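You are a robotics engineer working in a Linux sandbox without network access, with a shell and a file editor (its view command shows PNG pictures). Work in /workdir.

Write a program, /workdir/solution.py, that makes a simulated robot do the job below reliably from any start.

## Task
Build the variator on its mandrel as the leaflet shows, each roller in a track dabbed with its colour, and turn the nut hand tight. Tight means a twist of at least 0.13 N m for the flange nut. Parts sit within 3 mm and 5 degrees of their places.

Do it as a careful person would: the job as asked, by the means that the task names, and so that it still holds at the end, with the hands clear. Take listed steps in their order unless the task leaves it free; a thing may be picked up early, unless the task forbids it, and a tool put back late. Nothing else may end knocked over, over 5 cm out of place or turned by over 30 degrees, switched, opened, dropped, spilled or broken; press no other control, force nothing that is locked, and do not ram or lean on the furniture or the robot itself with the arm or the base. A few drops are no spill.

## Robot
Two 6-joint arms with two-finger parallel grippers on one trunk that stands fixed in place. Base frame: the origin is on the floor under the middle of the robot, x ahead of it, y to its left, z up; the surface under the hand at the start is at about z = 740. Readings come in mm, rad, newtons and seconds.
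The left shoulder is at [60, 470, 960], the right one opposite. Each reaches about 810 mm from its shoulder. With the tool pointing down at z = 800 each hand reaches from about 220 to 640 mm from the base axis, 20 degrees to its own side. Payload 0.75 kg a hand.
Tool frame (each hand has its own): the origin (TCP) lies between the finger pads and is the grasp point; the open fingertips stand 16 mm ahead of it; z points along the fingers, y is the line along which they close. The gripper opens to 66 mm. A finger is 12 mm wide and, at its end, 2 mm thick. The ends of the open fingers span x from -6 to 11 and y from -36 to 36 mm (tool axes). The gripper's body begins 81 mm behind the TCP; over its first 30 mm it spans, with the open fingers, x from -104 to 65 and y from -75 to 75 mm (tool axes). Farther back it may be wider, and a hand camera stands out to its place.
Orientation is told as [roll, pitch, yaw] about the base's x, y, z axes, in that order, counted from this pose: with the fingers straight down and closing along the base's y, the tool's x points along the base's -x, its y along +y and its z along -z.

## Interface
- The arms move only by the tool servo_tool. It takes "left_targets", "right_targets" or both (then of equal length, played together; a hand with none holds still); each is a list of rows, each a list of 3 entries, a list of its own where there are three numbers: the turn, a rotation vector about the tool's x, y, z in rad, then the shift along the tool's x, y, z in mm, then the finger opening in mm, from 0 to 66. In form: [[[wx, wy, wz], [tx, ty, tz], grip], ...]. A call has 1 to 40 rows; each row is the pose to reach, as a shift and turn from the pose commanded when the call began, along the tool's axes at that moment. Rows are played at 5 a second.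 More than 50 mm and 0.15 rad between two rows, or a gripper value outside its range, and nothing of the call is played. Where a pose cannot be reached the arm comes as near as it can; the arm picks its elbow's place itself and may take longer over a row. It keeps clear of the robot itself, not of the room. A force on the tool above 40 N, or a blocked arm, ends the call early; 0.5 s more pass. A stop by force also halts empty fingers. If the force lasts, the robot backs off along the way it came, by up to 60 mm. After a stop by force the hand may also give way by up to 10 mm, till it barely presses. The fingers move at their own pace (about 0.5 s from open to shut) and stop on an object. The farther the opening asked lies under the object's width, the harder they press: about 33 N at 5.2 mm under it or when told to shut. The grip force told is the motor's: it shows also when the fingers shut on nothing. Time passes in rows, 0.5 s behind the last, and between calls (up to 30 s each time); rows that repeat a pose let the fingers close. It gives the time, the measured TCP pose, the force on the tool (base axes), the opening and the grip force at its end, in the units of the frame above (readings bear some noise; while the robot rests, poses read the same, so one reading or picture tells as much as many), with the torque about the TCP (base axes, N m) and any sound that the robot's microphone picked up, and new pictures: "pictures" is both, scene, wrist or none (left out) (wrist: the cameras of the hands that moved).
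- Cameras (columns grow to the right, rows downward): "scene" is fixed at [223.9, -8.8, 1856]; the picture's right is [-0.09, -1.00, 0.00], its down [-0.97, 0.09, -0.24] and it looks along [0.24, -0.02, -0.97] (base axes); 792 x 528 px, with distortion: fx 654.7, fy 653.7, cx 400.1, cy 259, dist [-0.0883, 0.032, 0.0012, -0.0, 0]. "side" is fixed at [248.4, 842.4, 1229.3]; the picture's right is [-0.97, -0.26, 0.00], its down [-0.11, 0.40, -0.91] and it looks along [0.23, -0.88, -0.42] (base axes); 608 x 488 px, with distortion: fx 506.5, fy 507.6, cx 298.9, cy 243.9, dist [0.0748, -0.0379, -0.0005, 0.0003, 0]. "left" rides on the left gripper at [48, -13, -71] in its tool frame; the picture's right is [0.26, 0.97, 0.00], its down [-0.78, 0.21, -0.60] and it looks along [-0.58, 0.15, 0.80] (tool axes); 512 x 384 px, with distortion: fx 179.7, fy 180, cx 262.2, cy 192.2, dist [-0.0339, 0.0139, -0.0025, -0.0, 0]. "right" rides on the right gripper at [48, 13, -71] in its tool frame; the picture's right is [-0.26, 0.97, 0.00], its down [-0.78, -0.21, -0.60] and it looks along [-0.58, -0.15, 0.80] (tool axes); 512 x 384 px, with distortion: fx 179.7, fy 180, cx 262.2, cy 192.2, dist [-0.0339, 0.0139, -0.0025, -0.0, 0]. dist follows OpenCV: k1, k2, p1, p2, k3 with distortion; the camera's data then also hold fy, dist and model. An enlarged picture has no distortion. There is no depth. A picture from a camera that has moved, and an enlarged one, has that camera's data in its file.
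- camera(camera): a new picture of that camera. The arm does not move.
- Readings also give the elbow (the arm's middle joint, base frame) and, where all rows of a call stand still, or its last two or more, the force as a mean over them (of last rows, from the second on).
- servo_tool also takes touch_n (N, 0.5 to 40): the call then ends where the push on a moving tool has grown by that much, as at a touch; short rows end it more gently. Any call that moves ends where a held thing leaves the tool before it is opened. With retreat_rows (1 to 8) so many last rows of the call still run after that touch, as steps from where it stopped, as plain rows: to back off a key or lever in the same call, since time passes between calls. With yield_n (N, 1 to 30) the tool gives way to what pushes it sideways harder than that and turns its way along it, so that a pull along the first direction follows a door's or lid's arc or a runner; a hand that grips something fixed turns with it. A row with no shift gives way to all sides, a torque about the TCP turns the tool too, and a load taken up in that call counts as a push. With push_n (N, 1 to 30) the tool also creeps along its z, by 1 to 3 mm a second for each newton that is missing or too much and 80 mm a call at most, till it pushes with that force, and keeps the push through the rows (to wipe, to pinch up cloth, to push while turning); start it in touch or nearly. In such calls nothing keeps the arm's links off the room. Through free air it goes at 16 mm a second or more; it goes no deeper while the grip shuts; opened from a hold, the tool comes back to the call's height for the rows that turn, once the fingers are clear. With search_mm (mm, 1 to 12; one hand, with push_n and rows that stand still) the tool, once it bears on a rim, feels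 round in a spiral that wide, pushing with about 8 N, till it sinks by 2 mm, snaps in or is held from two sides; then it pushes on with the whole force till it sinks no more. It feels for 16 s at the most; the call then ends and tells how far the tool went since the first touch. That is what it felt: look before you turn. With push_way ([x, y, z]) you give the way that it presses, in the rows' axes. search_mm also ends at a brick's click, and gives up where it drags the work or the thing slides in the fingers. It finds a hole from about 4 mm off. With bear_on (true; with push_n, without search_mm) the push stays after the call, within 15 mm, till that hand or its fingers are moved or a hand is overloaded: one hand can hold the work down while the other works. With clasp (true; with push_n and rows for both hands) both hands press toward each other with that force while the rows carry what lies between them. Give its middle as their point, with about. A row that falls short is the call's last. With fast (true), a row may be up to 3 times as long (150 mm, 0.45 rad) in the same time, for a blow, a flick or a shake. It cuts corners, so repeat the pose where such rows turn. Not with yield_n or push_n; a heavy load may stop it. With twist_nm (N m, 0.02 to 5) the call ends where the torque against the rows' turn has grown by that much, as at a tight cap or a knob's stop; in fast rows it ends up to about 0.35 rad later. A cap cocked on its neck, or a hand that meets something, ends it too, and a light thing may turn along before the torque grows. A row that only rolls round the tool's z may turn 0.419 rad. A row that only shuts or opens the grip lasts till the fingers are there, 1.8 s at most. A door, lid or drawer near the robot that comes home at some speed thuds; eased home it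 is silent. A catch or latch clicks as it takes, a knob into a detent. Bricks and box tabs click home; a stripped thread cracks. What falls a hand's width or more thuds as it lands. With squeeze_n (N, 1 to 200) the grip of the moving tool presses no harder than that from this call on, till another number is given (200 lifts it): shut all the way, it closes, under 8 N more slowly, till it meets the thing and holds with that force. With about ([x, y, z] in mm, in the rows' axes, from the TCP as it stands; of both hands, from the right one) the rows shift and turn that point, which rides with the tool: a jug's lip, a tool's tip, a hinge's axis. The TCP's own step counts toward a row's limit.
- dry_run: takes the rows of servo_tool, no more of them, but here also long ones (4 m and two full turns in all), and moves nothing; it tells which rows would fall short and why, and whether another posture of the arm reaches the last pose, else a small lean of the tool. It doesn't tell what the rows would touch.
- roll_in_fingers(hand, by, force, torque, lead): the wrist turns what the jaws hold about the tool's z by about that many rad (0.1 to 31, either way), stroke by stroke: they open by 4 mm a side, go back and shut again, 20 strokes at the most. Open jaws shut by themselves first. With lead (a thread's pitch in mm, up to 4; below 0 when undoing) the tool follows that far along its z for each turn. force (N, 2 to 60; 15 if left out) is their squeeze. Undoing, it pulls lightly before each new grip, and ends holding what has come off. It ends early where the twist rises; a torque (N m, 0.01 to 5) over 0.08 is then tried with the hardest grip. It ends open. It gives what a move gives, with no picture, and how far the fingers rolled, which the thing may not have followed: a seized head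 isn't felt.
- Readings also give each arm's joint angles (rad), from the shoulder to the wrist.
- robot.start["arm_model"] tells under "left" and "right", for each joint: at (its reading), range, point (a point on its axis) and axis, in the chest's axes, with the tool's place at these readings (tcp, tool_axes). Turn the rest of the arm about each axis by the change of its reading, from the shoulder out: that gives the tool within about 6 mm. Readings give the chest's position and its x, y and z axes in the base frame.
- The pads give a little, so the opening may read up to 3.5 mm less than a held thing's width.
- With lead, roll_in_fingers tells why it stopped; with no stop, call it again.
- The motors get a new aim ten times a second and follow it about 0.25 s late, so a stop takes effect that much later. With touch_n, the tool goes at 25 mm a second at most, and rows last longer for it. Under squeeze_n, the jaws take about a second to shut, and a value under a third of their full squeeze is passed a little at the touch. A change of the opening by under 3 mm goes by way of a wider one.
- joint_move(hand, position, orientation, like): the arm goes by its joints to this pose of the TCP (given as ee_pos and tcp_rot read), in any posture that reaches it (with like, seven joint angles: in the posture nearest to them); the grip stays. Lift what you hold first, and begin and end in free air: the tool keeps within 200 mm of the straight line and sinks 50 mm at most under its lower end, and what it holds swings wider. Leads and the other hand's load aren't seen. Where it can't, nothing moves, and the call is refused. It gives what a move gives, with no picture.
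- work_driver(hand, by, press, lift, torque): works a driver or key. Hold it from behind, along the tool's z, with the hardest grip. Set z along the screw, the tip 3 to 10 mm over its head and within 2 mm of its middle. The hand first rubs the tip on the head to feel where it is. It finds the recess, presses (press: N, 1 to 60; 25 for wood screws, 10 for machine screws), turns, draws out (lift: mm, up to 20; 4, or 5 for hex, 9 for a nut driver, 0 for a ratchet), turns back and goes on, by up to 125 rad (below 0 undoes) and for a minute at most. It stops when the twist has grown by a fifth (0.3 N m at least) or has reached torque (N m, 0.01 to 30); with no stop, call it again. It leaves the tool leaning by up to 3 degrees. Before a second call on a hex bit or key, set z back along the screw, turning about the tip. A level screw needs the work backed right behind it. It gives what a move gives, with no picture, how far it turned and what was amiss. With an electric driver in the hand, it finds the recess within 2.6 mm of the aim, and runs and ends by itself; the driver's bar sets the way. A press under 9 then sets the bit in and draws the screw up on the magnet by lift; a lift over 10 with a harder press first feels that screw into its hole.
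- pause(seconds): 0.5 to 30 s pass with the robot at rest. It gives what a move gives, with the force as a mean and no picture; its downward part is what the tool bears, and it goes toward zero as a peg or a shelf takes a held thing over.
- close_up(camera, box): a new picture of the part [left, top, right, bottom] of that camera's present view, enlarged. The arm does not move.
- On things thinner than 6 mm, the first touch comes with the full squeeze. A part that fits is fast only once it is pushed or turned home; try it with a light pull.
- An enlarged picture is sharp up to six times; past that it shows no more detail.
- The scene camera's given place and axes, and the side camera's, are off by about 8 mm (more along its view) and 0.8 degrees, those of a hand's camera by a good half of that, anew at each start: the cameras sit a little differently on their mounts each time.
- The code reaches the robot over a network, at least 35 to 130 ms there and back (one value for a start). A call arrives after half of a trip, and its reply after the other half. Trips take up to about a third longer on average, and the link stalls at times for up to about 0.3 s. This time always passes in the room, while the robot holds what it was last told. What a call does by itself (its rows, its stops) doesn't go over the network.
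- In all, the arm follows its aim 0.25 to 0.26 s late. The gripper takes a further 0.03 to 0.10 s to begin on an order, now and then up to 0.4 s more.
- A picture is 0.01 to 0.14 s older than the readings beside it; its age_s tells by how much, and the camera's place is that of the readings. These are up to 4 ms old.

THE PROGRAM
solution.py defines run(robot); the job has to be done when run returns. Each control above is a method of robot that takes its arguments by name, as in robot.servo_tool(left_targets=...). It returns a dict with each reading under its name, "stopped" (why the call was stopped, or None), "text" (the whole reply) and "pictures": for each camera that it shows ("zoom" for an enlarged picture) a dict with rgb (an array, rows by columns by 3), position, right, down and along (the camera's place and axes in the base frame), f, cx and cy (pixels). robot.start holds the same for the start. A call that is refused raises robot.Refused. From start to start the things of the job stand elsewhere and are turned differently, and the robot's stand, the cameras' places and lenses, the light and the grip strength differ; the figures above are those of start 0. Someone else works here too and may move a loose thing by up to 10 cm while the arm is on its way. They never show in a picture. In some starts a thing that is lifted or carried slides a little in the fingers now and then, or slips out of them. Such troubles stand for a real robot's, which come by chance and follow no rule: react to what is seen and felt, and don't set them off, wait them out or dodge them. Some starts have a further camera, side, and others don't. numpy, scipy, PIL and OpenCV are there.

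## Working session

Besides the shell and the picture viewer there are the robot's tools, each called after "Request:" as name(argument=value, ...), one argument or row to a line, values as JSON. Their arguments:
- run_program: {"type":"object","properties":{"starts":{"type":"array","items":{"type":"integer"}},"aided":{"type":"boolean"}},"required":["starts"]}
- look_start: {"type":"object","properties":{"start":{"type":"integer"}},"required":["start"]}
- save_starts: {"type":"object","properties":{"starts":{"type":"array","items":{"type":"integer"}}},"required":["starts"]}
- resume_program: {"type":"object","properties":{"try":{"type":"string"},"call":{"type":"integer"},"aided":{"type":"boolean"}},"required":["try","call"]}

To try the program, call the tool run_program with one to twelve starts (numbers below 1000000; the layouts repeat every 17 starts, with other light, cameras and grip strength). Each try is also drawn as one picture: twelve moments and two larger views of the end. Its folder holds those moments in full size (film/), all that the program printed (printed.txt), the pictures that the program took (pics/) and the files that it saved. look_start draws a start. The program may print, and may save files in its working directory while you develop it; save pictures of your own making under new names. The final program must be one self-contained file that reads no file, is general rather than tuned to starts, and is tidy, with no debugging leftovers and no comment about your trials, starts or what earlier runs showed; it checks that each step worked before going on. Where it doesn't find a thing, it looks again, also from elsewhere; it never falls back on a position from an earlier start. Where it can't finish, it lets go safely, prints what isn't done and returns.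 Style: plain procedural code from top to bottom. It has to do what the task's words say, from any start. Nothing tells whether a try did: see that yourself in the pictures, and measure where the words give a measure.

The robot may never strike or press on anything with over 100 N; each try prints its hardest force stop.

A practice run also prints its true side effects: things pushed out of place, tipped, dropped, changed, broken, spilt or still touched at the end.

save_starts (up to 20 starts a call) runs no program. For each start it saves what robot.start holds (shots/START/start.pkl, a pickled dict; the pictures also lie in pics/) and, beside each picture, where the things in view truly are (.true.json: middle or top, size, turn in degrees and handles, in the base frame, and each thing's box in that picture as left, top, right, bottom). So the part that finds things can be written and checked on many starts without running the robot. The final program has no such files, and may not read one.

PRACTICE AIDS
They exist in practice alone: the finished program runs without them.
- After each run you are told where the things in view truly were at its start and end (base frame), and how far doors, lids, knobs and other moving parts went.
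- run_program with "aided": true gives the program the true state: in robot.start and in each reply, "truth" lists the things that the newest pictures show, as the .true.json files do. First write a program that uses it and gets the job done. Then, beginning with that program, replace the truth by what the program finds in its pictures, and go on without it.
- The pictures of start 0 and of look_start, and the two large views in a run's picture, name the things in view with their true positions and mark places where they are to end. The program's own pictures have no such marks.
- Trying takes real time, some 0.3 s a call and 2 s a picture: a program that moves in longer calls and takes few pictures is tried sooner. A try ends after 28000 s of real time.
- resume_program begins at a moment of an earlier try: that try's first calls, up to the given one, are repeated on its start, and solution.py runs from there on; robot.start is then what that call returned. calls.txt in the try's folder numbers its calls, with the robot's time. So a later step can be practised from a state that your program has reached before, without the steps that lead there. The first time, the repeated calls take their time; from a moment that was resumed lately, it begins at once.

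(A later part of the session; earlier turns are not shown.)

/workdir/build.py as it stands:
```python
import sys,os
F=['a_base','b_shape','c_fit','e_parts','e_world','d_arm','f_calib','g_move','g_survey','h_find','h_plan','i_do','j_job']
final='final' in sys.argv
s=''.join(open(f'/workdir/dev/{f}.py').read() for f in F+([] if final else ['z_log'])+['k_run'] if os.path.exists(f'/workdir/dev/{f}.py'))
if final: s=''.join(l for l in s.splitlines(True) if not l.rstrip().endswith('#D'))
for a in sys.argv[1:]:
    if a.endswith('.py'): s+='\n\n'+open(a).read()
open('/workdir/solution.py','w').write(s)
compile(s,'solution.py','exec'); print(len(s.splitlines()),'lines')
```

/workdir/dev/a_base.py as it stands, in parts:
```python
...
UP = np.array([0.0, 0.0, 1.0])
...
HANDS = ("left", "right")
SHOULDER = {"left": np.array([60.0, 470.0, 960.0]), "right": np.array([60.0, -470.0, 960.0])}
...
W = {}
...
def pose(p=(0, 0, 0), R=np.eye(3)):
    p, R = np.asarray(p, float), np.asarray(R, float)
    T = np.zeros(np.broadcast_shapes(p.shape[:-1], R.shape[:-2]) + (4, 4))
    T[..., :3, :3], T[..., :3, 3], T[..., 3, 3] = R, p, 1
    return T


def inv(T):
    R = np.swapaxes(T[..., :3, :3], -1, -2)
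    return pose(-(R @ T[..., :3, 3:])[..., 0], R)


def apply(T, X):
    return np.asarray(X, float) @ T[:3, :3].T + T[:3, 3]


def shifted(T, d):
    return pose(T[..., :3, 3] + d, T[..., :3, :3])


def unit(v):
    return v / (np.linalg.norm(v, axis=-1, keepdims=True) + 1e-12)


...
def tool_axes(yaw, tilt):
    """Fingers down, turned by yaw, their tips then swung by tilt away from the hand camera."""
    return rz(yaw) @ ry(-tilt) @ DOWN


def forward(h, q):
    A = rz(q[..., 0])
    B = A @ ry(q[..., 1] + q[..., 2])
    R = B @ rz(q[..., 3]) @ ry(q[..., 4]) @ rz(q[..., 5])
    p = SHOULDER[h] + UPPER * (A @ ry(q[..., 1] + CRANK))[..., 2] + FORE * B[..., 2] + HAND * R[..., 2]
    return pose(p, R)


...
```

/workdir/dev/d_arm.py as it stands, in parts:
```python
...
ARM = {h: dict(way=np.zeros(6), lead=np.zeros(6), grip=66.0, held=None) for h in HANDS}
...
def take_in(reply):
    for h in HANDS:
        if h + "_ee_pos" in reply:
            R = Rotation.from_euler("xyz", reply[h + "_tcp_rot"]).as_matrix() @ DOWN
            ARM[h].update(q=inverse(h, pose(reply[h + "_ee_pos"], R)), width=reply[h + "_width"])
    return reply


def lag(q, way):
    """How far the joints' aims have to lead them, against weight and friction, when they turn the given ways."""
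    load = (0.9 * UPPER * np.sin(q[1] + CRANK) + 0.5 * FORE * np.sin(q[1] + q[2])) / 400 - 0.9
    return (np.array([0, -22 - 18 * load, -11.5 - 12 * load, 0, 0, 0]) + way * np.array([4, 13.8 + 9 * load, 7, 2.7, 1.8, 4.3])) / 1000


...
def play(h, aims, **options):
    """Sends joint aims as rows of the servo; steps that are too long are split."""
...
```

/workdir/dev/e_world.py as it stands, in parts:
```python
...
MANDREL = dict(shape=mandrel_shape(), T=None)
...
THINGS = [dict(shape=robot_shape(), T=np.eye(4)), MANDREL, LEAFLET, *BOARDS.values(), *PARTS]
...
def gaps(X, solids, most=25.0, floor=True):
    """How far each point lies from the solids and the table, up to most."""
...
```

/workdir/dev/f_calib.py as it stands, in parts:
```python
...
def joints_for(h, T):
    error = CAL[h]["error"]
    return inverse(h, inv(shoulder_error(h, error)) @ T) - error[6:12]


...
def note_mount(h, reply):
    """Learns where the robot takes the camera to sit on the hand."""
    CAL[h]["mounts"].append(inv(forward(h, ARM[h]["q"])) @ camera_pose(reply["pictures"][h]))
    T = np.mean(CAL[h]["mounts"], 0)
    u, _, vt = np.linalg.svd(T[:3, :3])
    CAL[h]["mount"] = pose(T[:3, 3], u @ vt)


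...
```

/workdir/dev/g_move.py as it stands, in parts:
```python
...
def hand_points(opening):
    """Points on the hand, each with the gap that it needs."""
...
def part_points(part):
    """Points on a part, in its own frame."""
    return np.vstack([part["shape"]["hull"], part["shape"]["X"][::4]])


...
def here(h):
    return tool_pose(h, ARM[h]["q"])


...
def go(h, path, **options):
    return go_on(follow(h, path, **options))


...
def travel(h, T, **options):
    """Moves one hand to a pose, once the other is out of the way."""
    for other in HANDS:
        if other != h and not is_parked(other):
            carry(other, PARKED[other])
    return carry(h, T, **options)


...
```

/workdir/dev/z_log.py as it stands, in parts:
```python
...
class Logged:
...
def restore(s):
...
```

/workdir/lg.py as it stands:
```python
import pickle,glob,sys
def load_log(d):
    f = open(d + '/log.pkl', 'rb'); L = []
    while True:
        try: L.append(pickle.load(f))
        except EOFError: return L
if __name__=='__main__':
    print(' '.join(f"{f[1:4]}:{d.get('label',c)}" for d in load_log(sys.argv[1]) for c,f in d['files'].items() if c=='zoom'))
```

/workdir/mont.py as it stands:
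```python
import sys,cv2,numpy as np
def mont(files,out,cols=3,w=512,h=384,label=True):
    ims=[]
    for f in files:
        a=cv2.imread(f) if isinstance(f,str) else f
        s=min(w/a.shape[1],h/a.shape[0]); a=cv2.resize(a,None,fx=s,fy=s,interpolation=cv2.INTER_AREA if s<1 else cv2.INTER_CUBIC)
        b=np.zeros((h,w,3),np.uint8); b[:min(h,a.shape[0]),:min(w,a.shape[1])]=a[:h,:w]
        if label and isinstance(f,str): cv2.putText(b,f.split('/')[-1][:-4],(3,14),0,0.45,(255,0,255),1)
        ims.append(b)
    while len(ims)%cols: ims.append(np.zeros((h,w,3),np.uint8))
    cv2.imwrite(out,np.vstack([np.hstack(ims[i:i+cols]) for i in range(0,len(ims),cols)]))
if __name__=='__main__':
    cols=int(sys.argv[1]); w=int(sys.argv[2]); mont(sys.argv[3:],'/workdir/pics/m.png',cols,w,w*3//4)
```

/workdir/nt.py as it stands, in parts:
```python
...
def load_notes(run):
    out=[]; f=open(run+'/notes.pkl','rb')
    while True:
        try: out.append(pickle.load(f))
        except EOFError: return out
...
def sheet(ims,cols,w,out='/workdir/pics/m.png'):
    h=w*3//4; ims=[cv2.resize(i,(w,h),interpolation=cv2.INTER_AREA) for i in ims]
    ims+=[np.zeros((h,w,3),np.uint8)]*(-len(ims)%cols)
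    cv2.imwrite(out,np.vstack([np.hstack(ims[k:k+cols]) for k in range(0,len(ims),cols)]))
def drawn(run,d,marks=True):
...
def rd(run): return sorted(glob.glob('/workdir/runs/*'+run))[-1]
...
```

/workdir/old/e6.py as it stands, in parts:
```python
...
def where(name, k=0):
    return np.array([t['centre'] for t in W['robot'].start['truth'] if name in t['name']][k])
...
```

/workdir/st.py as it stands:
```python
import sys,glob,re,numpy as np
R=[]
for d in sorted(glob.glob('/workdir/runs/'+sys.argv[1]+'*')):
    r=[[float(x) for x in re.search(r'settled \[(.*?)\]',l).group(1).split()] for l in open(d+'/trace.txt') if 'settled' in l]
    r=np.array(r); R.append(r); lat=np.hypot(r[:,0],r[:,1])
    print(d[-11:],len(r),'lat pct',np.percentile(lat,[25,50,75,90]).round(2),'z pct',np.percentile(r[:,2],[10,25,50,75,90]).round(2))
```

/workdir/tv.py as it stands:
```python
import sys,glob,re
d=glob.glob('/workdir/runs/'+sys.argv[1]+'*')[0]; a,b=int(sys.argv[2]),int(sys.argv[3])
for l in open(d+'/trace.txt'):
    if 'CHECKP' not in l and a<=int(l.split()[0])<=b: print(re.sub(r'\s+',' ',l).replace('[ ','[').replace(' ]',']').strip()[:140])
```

```bash
cd /workdir; cat jl.py; cat > cs.py <<'E'
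from dv import *
import sys
rows=[]
for run in sorted(glob.glob('/workdir/runs/'+sys.argv[1]+'*')):
    prev=None; out=[]
    for d in load_log(run):
        if 'left_ee_pos' not in d: continue
        old={h:dict(ARM[h]) for h in HANDS}; take_in(d)
        a=d['args']
        if 'push_n' in a:
            h='left' if 'left_targets' in a else 'right'
            T0,T1=forward(h,old[h]['q']),forward(h,ARM[h]['q']); P=np.array([3.7,0,12])
            way=T0[:3,:3]@a['push_way']; dx=apply(T1,P)-apply(T0,P); s=dx[2]/way[2]
            e=dx-s*way; r=unit((T0[:3,3]-SHOULDER[h])*[1,1,0]); n=len(a[h+'_targets'])
            if s>0.8*(3.0*n-1.8): out.append((prev=='push',n,s,e@r,e@np.cross(UP,r),np.linalg.norm((T0[:3,3]-SHOULDER[h])[:2])))
        prev='push' if 'push_n' in a else 'other'
    o=np.array(out,float); rows+=out
    for f in (0,1):
        k=o[o[:,0]==f]
        if len(k): print(run[-11:],'first' if not f else 'later',len(k),'rad %.2f+-%.2f tan %.2f+-%.2f'%(k[:,3].mean(),k[:,3].std(),k[:,4].mean(),k[:,4].std()),'per row %.2f'%np.median((k[:,2]+1.8)/k[:,1]),'dist',k[:,5].mean().round())
E
python3 cs.py 027
```

```text
"""python3 jl.py RUN first last : joint-level log"""
from nt import *
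run=rd(sys.argv[1]); a,b=int(sys.argv[2]),int(sys.argv[3]); load_ck(run)
L=load_log(run); off=0
first=int(open(run+'/trace.txt').readline().split()[0]) if L[1]['call']==1 and 'resum' in open(run+'/solution.py').read().split('def run')[-1] else 0
last={}
for d in L:
    if d['tag']=='close_up': continue
    take_in(d)
    for h in HANDS:
        rows=d['args'].get(h+'_targets')
        q=ARM[h]['q']
        if rows and a<=d['call']<=b:
            D=pose(rows[-1][1],turn(rows[-1][0])); dq=inverse(h,forward(h,last[h])@D)-last[h]
            opts={k:v for k,v in d['args'].items() if not k.endswith('targets') and k!='push_way'}
            f=lambda x,p=1:np.array2string(np.asarray(x,float),precision=p,suppress_small=True,floatmode='fixed',max_line_width=200)
            print(d['call'],h[0],len(rows),'cmd',f(dq*1000),'got',f((q-last[h])*1000),'p',f(here(h)[:3,3]),'F',f(d[h+'_ft_force'],0),'w',d[h+'_width'],opts or '',d['stopped'] or '')
        last[h]=q
027_start53 first 4 rad 0.74+-0.29 tan 0.27+-0.20 per row 3.13 dist 542.0
027_start53 later 6 rad 0.24+-0.27 tan 0.32+-0.38 per row 3.18 dist 543.0
027_start56 first 3 rad 0.99+-0.13 tan 0.09+-0.16 per row 2.93 dist 611.0
027_start56 later 5 rad 0.59+-0.23 tan 0.31+-0.26 per row 3.14 dist 612.0
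027_start57 first 4 rad 0.37+-0.20 tan 0.18+-0.32 per row 2.97 dist 485.0
027_start57 later 5 rad 0.48+-0.22 tan 0.22+-0.29 per row 3.16 dist 485.0
027_start63 first 1 rad 1.07+-0.00 tan 1.08+-0.00 per row 2.99 dist 462.0
027_start63 later 1 rad 0.54+-0.00 tan 0.69+-0.00 per row 3.29 dist 463.0
027_start64 first 1 rad 0.96+-0.00 tan -0.89+-0.00 per row 2.78 dist 541.0
027_start64 later 6 rad 0.52+-0.44 tan -0.48+-0.18 per row 2.97 dist 543.0
027_start65 first 2 rad 0.77+-0.57 tan 0.00+-0.34 per row 2.87 dist 658.0
027_start65 later 6 rad 1.04+-0.46 tan 0.05+-0.42 per row 3.08 dist 658.0
027_start66 first 2 rad -0.02+-0.15 tan -0.05+-0.28 per row 2.92 dist 545.0
027_start66 later 6 rad 0.68+-0.21 tan -0.28+-0.26 per row 3.19 dist 544.0
027_start67 later 3 rad 0.80+-0.24 tan 0.93+-0.25 per row 2.76 dist 670.0
```

```bash
cd /workdir
cat > x5.py <<'E'
def run(robot):
    robot = Logged(robot)
    W["robot"] = robot
    take_in(robot.start)
    for h in HANDS:
        note_mount(h, robot.start)
    out = []
    least = np.array([3.5, 6, 6, 0, 6, 0]) / 1000
    for h, T in (("left", pose([400, 90, 900], tool_axes(-0.5, 0))), ("left", pose([540, 60, 900], tool_axes(-0.7, 0.55))), ("right", pose([380, -190, 860], tool_axes(0.3, 0)))):
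        travel(h, shifted(T, 40 * UP))
        qT = joints_for(h, T)
        d = qT - joints_for(h, shifted(T, 7 * UP))
        for trial in range(12):
            way = np.where(np.abs(d) > 0.003, np.sign(d), 1) * (least > 0)
            step = way * np.maximum(np.abs(d), least)
            mode = trial % 4
            go(h, [qT - 6 * step, qT - 4 * step], stride=12)
            arm = ARM[h]
            Q = [arm["q"]]
            for k in range(4):
                base = arm["q"] + arm["lead"]
                if mode == 0: play(h, [base + step] * 2, touch_n=25)
                if mode == 1: play(h, [base + step] * 2)
                if mode == 2: play(h, [base + step / 3, base + 2 * step / 3, base + step], touch_n=25)
                if mode == 3: play(h, [base + step], touch_n=25)
                Q.append(arm["q"])
            out.append(dict(h=h, qT=qT, step=step, mode=mode, Q=np.array(Q)))
            pickle.dump(out, open("steps.pkl", "wb"))
            arm["lead"] = np.where(way != 0, lag(arm["q"], way), arm["lead"])
E
python3 build.py x5.py
cat > s15.py <<'E'
from dv import *
import sys
for run in sorted(glob.glob('/workdir/runs/'+sys.argv[1]+'*')):
    O=pickle.load(open(run+'/steps.pkl','rb')); print(run[-11:])
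    for mode in range(4):
        line=[]
        for p in range(3):
            K=[o for o in O[12*p:12*p+12] if o['mode']==mode]
            P=np.array([3.7,0,12,1]); E=[]
            for o in K:
                h=o['h']; r=unit((forward(h,o['qT'])[:3,3]-SHOULDER[h])*[1,1,0]); B=np.array([r,np.cross(UP,r),UP])
                E.append([B@((forward(h,o['Q'][k+1])-forward(h,o['Q'][k]+o['step']))@P)[:3] for k in range(4)])
            E=np.array(E); line.append('first %s later %s'%(np.sqrt((E[:,0]**2).mean(0)).round(2),np.sqrt((E[:,1:]**2).mean((0,1))).round(2)))
        print(' ',mode,' | '.join(line))
E
```

```text
2115 lines
```

Request:
run_program(
  starts=[53,63,67],
)

```text
start 53: the program ran to its end; ended at 244 s after 185 calls; force stops 0; side effects: none; picture: runs/028_start53/film.png
truly, at the start (base frame, mm): variator mandrel middle [430.0, 78.0, 809.0], turned -97.0 degrees; copper shim middle [266.0, 398.0, 758.0], turned -89.0 degrees; pulley boss middle [267.0, 125.0, 763.0], turned 73.0 degrees; red restrictor ring middle [269.0, 258.0, 759.0], turned -89.0 degrees; sliding pulley face middle [480.0, 325.0, 771.0], turned 170.0 degrees; yellow roller middle [285.0, -113.0, 758.0], turned -176.0 degrees; blue roller middle [330.0, -109.0, 758.0], turned -176.0 degrees; yellow roller middle [289.0, -161.0, 758.0], turned -176.0 degrees; blue roller middle [334.0, -157.0, 758.0], turned -176.0 degrees; yellow roller middle [293.0, -208.0, 758.0], turned -176.0 degrees; blue roller middle [337.0, -205.0, 758.0], turned -176.0 degrees; ramp plate middle [434.0, -129.0, 764.0], turned -86.0 degrees; nylon slider middle [266.0, -337.0, 747.0], turned 61.0 degrees; nylon slider middle [569.0, -120.0, 747.0], turned -69.0 degrees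; nylon slider middle [583.0, -271.0, 747.0], turned 87.0 degrees; starter gear middle [445.0, -239.0, 758.0], turned -86.0 degrees
truly, at the end (base frame, mm): variator mandrel middle [430.0, 78.0, 809.0], turned -97.0 degrees; copper shim middle [266.0, 398.0, 758.0], turned -89.0 degrees; pulley boss middle [267.0, 125.0, 763.0], turned 73.0 degrees; red restrictor ring middle [269.0, 258.0, 759.0], turned -89.0 degrees; sliding pulley face middle [480.0, 325.0, 771.0], turned 170.0 degrees; yellow roller middle [285.0, -113.0, 758.0], turned -176.0 degrees; blue roller middle [330.0, -109.0, 758.0], turned -176.0 degrees; yellow roller middle [289.0, -161.0, 758.0], turned -176.0 degrees; blue roller middle [334.0, -157.0, 758.0], turned -176.0 degrees; yellow roller middle [293.0, -208.0, 758.0], turned -176.0 degrees; blue roller middle [337.0, -205.0, 758.0], turned -176.0 degrees; ramp plate middle [434.0, -129.0, 764.0], turned -86.0 degrees; nylon slider middle [266.0, -337.0, 747.0], turned 61.0 degrees; nylon slider middle [569.0, -120.0, 747.0], turned -69.0 degrees; nylon slider middle [583.0, -271.0, 747.0], turned 87.0 degrees; starter gear middle [445.0, -239.0, 758.0], turned -86.0 degrees

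start 63: the program ran to its end; ended at 243 s after 185 calls; force stops 0; side effects: none; picture: runs/028_start63/film.png
truly, at the start (base frame, mm): variator mandrel middle [330.0, 91.0, 809.0], turned -6.0 degrees; copper shim middle [367.0, 386.0, 758.0], turned -92.0 degrees; pulley boss middle [520.0, 399.0, 772.0], turned -4.0 degrees; red restrictor ring middle [362.0, 246.0, 759.0], turned -92.0 degrees; sliding pulley face middle [525.0, 219.0, 771.0], turned -161.0 degrees; yellow roller middle [332.0, -151.0, 758.0], turned -179.0 degrees; blue roller middle [377.0, -150.0, 758.0], turned -179.0 degrees; yellow roller middle [333.0, -199.0, 758.0], turned -179.0 degrees; blue roller middle [378.0, -198.0, 758.0], turned -179.0 degrees; yellow roller middle [334.0, -247.0, 758.0], turned -179.0 degrees; blue roller middle [379.0, -246.0, 758.0], turned -179.0 degrees; ramp plate middle [341.0, -389.0, 749.0], turned 15.0 degrees; nylon slider middle [286.0, -6.0, 747.0], turned -31.0 degrees; nylon slider middle [567.0, -233.0, 756.0], turned -114.0 degrees; nylon slider middle [603.0, -22.0, 747.0], turned 140.0 degrees; starter gear middle [484.0, -287.0, 758.0], turned -89.0 degrees
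truly, at the end (base frame, mm): variator mandrel middle [330.0, 91.0, 809.0], turned -6.0 degrees; copper shim middle [367.0, 386.0, 758.0], turned -92.0 degrees; pulley boss middle [520.0, 399.0, 772.0], turned -4.0 degrees; red restrictor ring middle [362.0, 246.0, 759.0], turned -92.0 degrees; sliding pulley face middle [525.0, 219.0, 771.0], turned -161.0 degrees; yellow roller middle [332.0, -151.0, 758.0], turned -179.0 degrees; blue roller middle [377.0, -150.0, 758.0], turned -179.0 degrees; yellow roller middle [333.0, -199.0, 758.0], turned -179.0 degrees; blue roller middle [378.0, -198.0, 758.0], turned -179.0 degrees; yellow roller middle [334.0, -247.0, 758.0], turned -179.0 degrees; blue roller middle [379.0, -246.0, 758.0], turned -179.0 degrees; ramp plate middle [341.0, -389.0, 749.0], turned 15.0 degrees; nylon slider middle [286.0, -6.0, 747.0], turned -31.0 degrees; nylon slider middle [567.0, -233.0, 756.0], turned -114.0 degrees; nylon slider middle [603.0, -22.0, 747.0], turned 140.0 degrees; starter gear middle [484.0, -287.0, 758.0], turned -89.0 degrees

start 67: the program ran to its end; ended at 229 s after 185 calls; force stops 0; side effects: none; picture: runs/028_start67/film.png
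truly, at the start (base frame, mm): variator mandrel middle [529.0, -37.0, 809.0], turned -68.0 degrees; copper shim middle [392.0, 278.0, 758.0], turned -89.0 degrees; pulley boss middle [393.0, 352.0, 763.0], turned -21.0 degrees; red restrictor ring middle [394.0, 138.0, 759.0], turned -89.0 degrees; sliding pulley face middle [564.0, 267.0, 771.0], turned -99.0 degrees; yellow roller middle [329.0, -241.0, 758.0], turned -175.0 degrees; blue roller middle [374.0, -237.0, 758.0], turned -175.0 degrees; yellow roller middle [333.0, -289.0, 758.0], turned -175.0 degrees; blue roller middle [378.0, -285.0, 758.0], turned -175.0 degrees; yellow roller middle [337.0, -337.0, 758.0], turned -175.0 degrees; blue roller middle [382.0, -333.0, 758.0], turned -175.0 degrees; ramp plate middle [616.0, -336.0, 754.0], turned -79.0 degrees; nylon slider middle [567.0, -184.0, 756.0], turned 102.0 degrees; nylon slider middle [413.0, -63.0, 747.0], turned -64.0 degrees; nylon slider middle [366.0, -135.0, 747.0], turned -112.0 degrees; starter gear middle [490.0, -366.0, 758.0], turned -85.0 degrees
truly, at the end (base frame, mm): variator mandrel middle [529.0, -37.0, 809.0], turned -68.0 degrees; copper shim middle [392.0, 278.0, 758.0], turned -89.0 degrees; pulley boss middle [393.0, 352.0, 763.0], turned -21.0 degrees; red restrictor ring middle [394.0, 138.0, 759.0], turned -89.0 degrees; sliding pulley face middle [564.0, 267.0, 771.0], turned -99.0 degrees; yellow roller middle [329.0, -241.0, 758.0], turned -175.0 degrees; blue roller middle [374.0, -237.0, 758.0], turned -175.0 degrees; yellow roller middle [333.0, -289.0, 758.0], turned -175.0 degrees; blue roller middle [378.0, -285.0, 758.0], turned -175.0 degrees; yellow roller middle [337.0, -337.0, 758.0], turned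 -175.0 degrees; blue roller middle [382.0, -333.0, 758.0], turned -175.0 degrees; ramp plate middle [616.0, -336.0, 754.0], turned -79.0 degrees; nylon slider middle [567.0, -184.0, 756.0], turned 102.0 degrees; nylon slider middle [413.0, -63.0, 747.0], turned -64.0 degrees; nylon slider middle [366.0, -135.0, 747.0], turned -112.0 degrees; starter gear middle [490.0, -366.0, 758.0], turned -85.0 degrees
```

```bash
cd /workdir; python3 s15.py 028
```

```text
028_start53
  0 first [0.3  1.29 0.45] later [0.55 0.57 1.55] | first [0.42 0.86 0.5 ] later [0.57 0.65 0.71] | first [0.74 0.19 0.69] later [0.49 0.51 0.46]
  1 first [0.87 0.61 0.77] later [0.64 0.5  1.  ] | first [1.05 1.25 1.95] later [0.76 0.78 0.89] | first [0.7  1.14 0.65] later [0.5  0.67 0.49]
  2 first [0.44 0.98 0.49] later [0.45 0.71 0.8 ] | first [0.95 0.63 0.62] later [0.63 0.78 0.54] | first [0.56 0.68 0.79] later [0.32 0.46 0.7 ]
  3 first [0.28 1.25 0.64] later [0.57 0.64 0.81] | first [0.54 0.29 1.46] later [0.57 0.65 0.41] | first [0.17 0.64 0.79] later [0.52 0.66 0.37]
028_start63
  0 first [0.19 0.42 0.22] later [0.33 0.64 0.76] | first [0.78 0.28 1.12] later [0.71 0.43 1.35] | first [0.65 0.64 0.6 ] later [0.52 0.61 0.63]
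  1 first [0.31 0.44 0.26] later [0.45 0.62 0.42] | first [0.5  0.7  1.08] later [0.5  0.94 0.73] | first [1.04 0.35 0.54] later [0.64 0.46 0.55]
  2 first [0.32 0.45 0.86] later [0.63 0.32 1.05] | first [0.56 0.78 0.71] later [0.84 0.91 0.52] | first [0.8  0.63 0.55] later [0.6  0.34 0.35]
  3 first [0.21 0.31 0.74] later [0.5  0.58 0.56] | first [0.4  0.96 1.05] later [0.61 0.81 1.68] | first [1.34 0.74 1.03] later [0.43 0.4  0.67]
028_start67
  0 first [0.44 0.61 0.84] later [0.7  0.87 0.7 ] | first [0.32 0.72 1.05] later [0.89 0.68 2.05] | first [0.33 0.78 0.96] later [0.43 0.58 0.62]
  1 first [0.26 0.91 1.12] later [0.7  0.8  0.65] | first [0.37 0.55 0.85] later [0.78 1.06 1.68] | first [0.57 0.28 1.22] later [0.62 0.61 0.57]
  2 first [0.81 1.54 1.08] later [0.75 0.59 0.97] | first [1.24 0.68 1.93] later [0.93 0.7  1.39] | first [0.65 1.01 0.65] later [0.53 0.77 0.65]
  3 first [0.72 1.24 0.93] later [0.7  0.77 1.16] | first [0.86 0.74 1.65] later [0.47 0.71 0.69] | first [1.01 0.8  0.27] later [0.68 0.89 0.7 ]
```

```bash
cd /workdir; python3 tv.py 027_start56 500 545 | cut -c1-110; python3 jl.py 027_start56 523 531 | cut -c1-170; python3 nt.py 027_start56 '' 4 400 151,152,153,154
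```

```text
500 697 settled [-0.68 -0.3 3.06]
501 698 closed 12.6 for 14
503 700 held roller v148 0.6
503 700 slid [0.45 0.01 -0.31 0.24 -6.74 1.46] width 12.6
503 700 PUT roller right False 22.64 0 22
505 703 held roller v149 0.58
505 703 slid [-0.47 -0.12 0.71 0.29 0.62 -0.04] width 12.6
508 706 settled [0.67 -0.18 1.75]
509 708 crept to [-0.21 0.57 -0.73] force [-1.5 -1.3 8.7]
510 709 crept to [-0.01 0.77 -0.83] force [0. -2.1 7.8]
512 712 MOVE roller right 12.6 1 26
514 714 loose roller v150 0.75
514 714 moved [-2.52 -0.26 0.01 0.05 0.03 0.61]
519 720 settled [-0.73 -0.53 0.23]
520 721 closed 12.6 for 14
522 722 held roller v151 0.7
522 722 slid [-0.28 0.08 0. 0.27 3.99 -0.15] width 12.6
522 722 PUT roller right True 13.16 5 17.4
524 727 held roller v152 0.59
524 727 slid [0.05 -0.03 -0.22 -0.44 -2.64 0.44] width 12.6
525 727 work mandrel v153 0.7
525 727 off [-0.11 -0.92 0.16 -0.03 -0. -0.13]
525 727 work sliding pulley face v153 0.62
525 727 off [0.2 0.84 -0.07 -0.11 0.06 0.24]
530 733 settled [-4.33 -1.57 -7.19]
530 733 SETBACK the hand met something on its way down
532 736 PUT roller right True 12.41 3 17.4
534 737 held roller v154 0.66
534 737 slid [0.07 0.07 -0.15 0.19 -0.03 -0.19] width 12.6
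535 737 work mandrel v155 0.69
535 737 off [-0.24 0.36 0.07 -0.02 -0. 0.01]
535 737 work sliding pulley face v155 0.62
535 737 off [0.09 0.17 -0.02 -0.01 0.04 0.28]
540 743 settled [-0.72 -4.09 -7.31]
540 743 SETBACK the hand met something on its way down
542 747 PUT roller right False 22.62 0 22
544 750 held roller v156 0.76
544 750 slid [0.15 0.01 -0.28 -0.46 -0.35 -0.35] width 12.6
523 r 18 cmd [ 242.2  188.4 -410.6   48.8 -343.1 -145.4] got [ 241.1  164.7 -425.8   28.9 -333.1 -133.4] p [477.4  24.6 872.5] F [0. 1. 3.] w 12.6  
526 r 4 cmd [ -2.6  48.1 -55.6 -18.8  49.9   7.2] got [ -0.4  43.1 -53.3 -16.7  49.4   3.4] p [480.0  24.4 860.0] F [ -9. -10.   6.] w 12.6  
527 r 2 cmd [-0.0  8.1  0.1 -0.0 -5.0  0.0] got [-0.0  3.4 -4.4 -1.1 -5.0  1.1] p [481.2  25.6 860.1] F [ -9. -10.   7.] w 12.6 {'touch_n': 25} 
528 r 2 cmd [-0.0  9.0  1.5  0.0 -0.1 -0.0] got [ 0.2  2.4 -2.1 -2.1 -6.4  1.2] p [482.2  26.5 860.0] F [-3. -4. 10.] w 12.6 {'touch_n': 25} 
529 r 2 cmd [-0.0  6.8  8.9  0.1 -0.0 -0.0] got [-0.4  3.6 -5.6  2.4  5.0 -1.5] p [482.3  26.7 859.3] F [-7. -7. 12.] w 12.6 {'touch_n': 25} 
530 r 2 cmd [ 0.0  4.8 10.5  0.0 -0.1 -0.0] got [-0.1  0.3  1.1  0.2 -4.3  1.7] p [482.7  27.0 859.1] F [-1. -1. 14.] w 12.6 {'touch_n': 25} 
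531 r 3 cmd [ 0.0  0.0  0.0  0.0 -0.0  0.0] got [-0.1 -0.1  0.6  0.1 -2.5 -0.1] p [482.9  27.2 859.2] F [-1. -1. 16.] w 12.6  
5
```

View /workdir/pics/m.png

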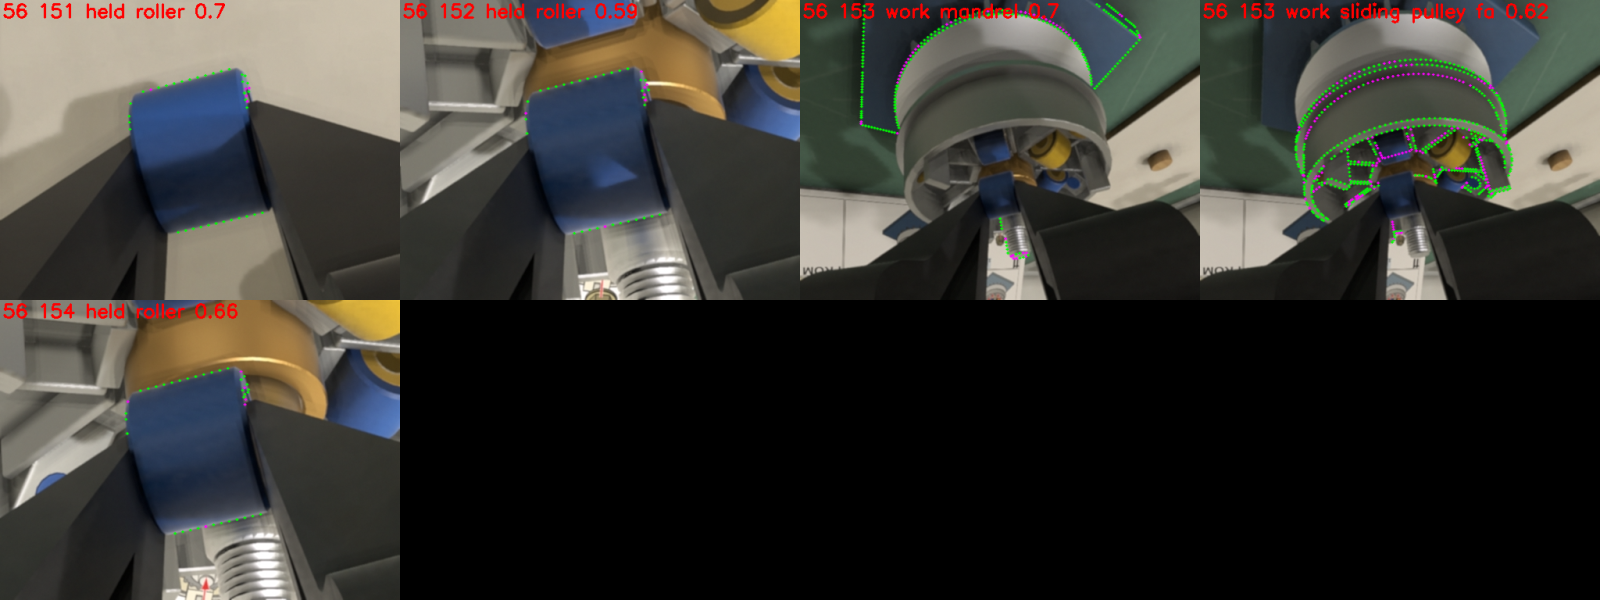

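```bash
cd /workdir; cat > cl.py <<'E'
"""python3 cl.py RUN call : nearest things to the hand at that call"""
from nt import *
run=rd(sys.argv[1])
for call in map(int,sys.argv[2:]):
    cks=[c for c in sorted(glob.glob(run+'/ck*.pkl')) if int(c[-8:-4])>=call]; restore(pickle.load(open(cks[0] if cks else sorted(glob.glob(run+'/ck*.pkl'))[-1],'rb')))
    for d in load_log(run):
        if d['call']<=call and d['tag']!='close_up':
            take_in(d); h='left' if 'left_targets' in d['args'] else 'right'
    T=here(h); P=hand_points(ARM[h]['width']); X=apply(T,P[:,:3]); M=inv(MANDREL['T'])
    print(call,h,'tool z',T[:3,2].round(2),'x',T[:3,0].round(2),'tcp',apply(M,T[:3,3]).round(1))
    for t in THINGS:
        if t['T'] is not None and t is not ARM[h]['held']:
            g=gaps(X,[(t['shape'],t['T'])],25,False); k=g.argmin()
            if g[k]<12: print('  ',t.get('kind',{}).get('name','fixed'),g[k].round(1),'tool',P[k,:3].round(1),'at r,z',np.hypot(*apply(M,X[k])[:2]).round(1),apply(M,X[k])[2].round(1))
    p=ARM[h]['held']
    if p:
        Y=apply(T@p['in_hand'],part_points(p)); print('  held middle',apply(M@T@p['in_hand'],p['shape']['middle']).round(1),'in hand',p['in_hand'][:3,3].round(1))
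        for t in THINGS:
            if t['T'] is not None and t is not p:
                g=gaps(Y,[(t['shape'],t['T'])],25,False); k=g.argmin()
                if g[k]<6: print('   held-',t.get('kind',{}).get('name','fixed'),g[k].round(1),np.hypot(*apply(M,Y[k])[:2]).round(1),apply(M,Y[k])[2].round(1))
E
python3 cl.py 027_start56 526 530 539
```

```text
526 right tool z [ 0.34  0.41 -0.85] x [-0.53 -0.66 -0.53] tcp [ 24.6 -24.5 119.9]
   sliding pulley face 4.1 tool [  7.  -14.3   1.2] at r,z 43.1 115.2
  held middle [ 22.1 -21.7 106. ] in hand [ 4.2  0.1 13.7]
530 right tool z [ 0.34  0.42 -0.84] x [-0.53 -0.65 -0.54] tcp [ 22.4 -21.5 119. ]
   boss 10.3 tool [-1.3  6.2 15.2] at r,z 22.0 106.9
   sliding pulley face 2.8 tool [  7.  -14.3   1.2] at r,z 39.9 114.2
  held middle [ 19.8 -18.6 105.2] in hand [ 4.2  0.1 13.7]
   held- sliding pulley face 3.8 19.6 100.8
539 right tool z [ 0.34  0.43 -0.84] x [-0.52 -0.65 -0.55] tcp [ 19.2 -24.9 119. ]
   boss 10.5 tool [-1.3 -6.2 15.2] at r,z 22.2 107.1
   sliding pulley face 6.2 tool [  7.  -14.3   1.2] at r,z 38.3 114.2
  held middle [ 16.5 -22.  105.4] in hand [ 4.3  0.1 13.6]
   held- sliding pulley face 4.3 19.8 101.1
```

```bash
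cd /workdir; python3 - <<'E'
from nt import *
ims=[]
for run,ns in (('027_start57',[76]),('027_start65',[97,102]),('027_start64',[136]),('027_start67',[72])):
    run=rd(run); ims+=[drawn(run,d) for d in load_notes(run) if d['n'] in ns and d['tag'].startswith('work m')]
run=rd('027_start65'); ims+=[drawn(run,d) for d in load_notes(run) if d['tag'].startswith('work m') and d['score']<0.45][2:5]
sheet(ims,4,400)
E
python3 tv.py 027_start65 690 770 | grep -v crept | cut -c1-100 | tail -32
```

```text
708 1118 work sliding pulley face v153 0.75
708 1118 off [-0.02 -0.31 0.02 -0.11 -0. -0.05]
713 1124 settled [0.3 1.14 6.25]
718 1130 settled [-1.58 1.09 2.55]
723 1135 settled [0.48 -0.34 2.74]
728 1141 settled [-1.16 -0.28 1.45]
730 1144 left 2.35 lift 3
733 1147 seated roller v154 [0.66 0.64]
733 1147 off [1.69 0.17 -0.22 -2.67 -2.21 -4.74] [0.48 0.78 2.08 -0.68 -1.3 -4.55]
733 1147 MOVE ramp plate right 16.79 1 41.84
736 1158 loose ramp plate v155 0.83
736 1158 moved [-0.99 -0.69 -0.05 0.02 0.19 -0.22]
741 1165 settled [-0.61 -0.41 -0.27]
742 1166 closed 29.5 for 29.84
744 1168 held ramp plate v156 0.79
744 1168 slid [-0.01 0.06 -0.03 -0.28 -0.23 0.01] width 29.5
744 1168 PUT ramp plate right True 13.85 0 37.84
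746 1172 held ramp plate v157 0.75
746 1172 slid [0.16 -0.01 -0.04 -0.01 0.13 -0.01] width 29.5
747 1172 work mandrel v158 0.21
747 1172 off [0.01 -0.68 -0.02 0. -0. -0.]
747 1172 SETBACK the mandrel is not where it was
753 1186 find work v159 0.68
753 1186 PUT ramp plate right True 13.76 0 37.84
756 1195 held ramp plate v160 0.73
756 1195 slid [0.08 0.01 -0.14 -0.02 -0.05 -0.03] width 29.5
757 1195 work mandrel v161 0.09
757 1195 off [0.33 -0.15 -0. -0. -0. -0.]
757 1195 SETBACK the mandrel is not where it was
761 1203 held ramp plate v162 0.79
761 1203 slid [0.26 0. -0.06 -0. 0.09 0.06] width 29.5
765 1208 settled [-0.03 -0.25 1.41]
```

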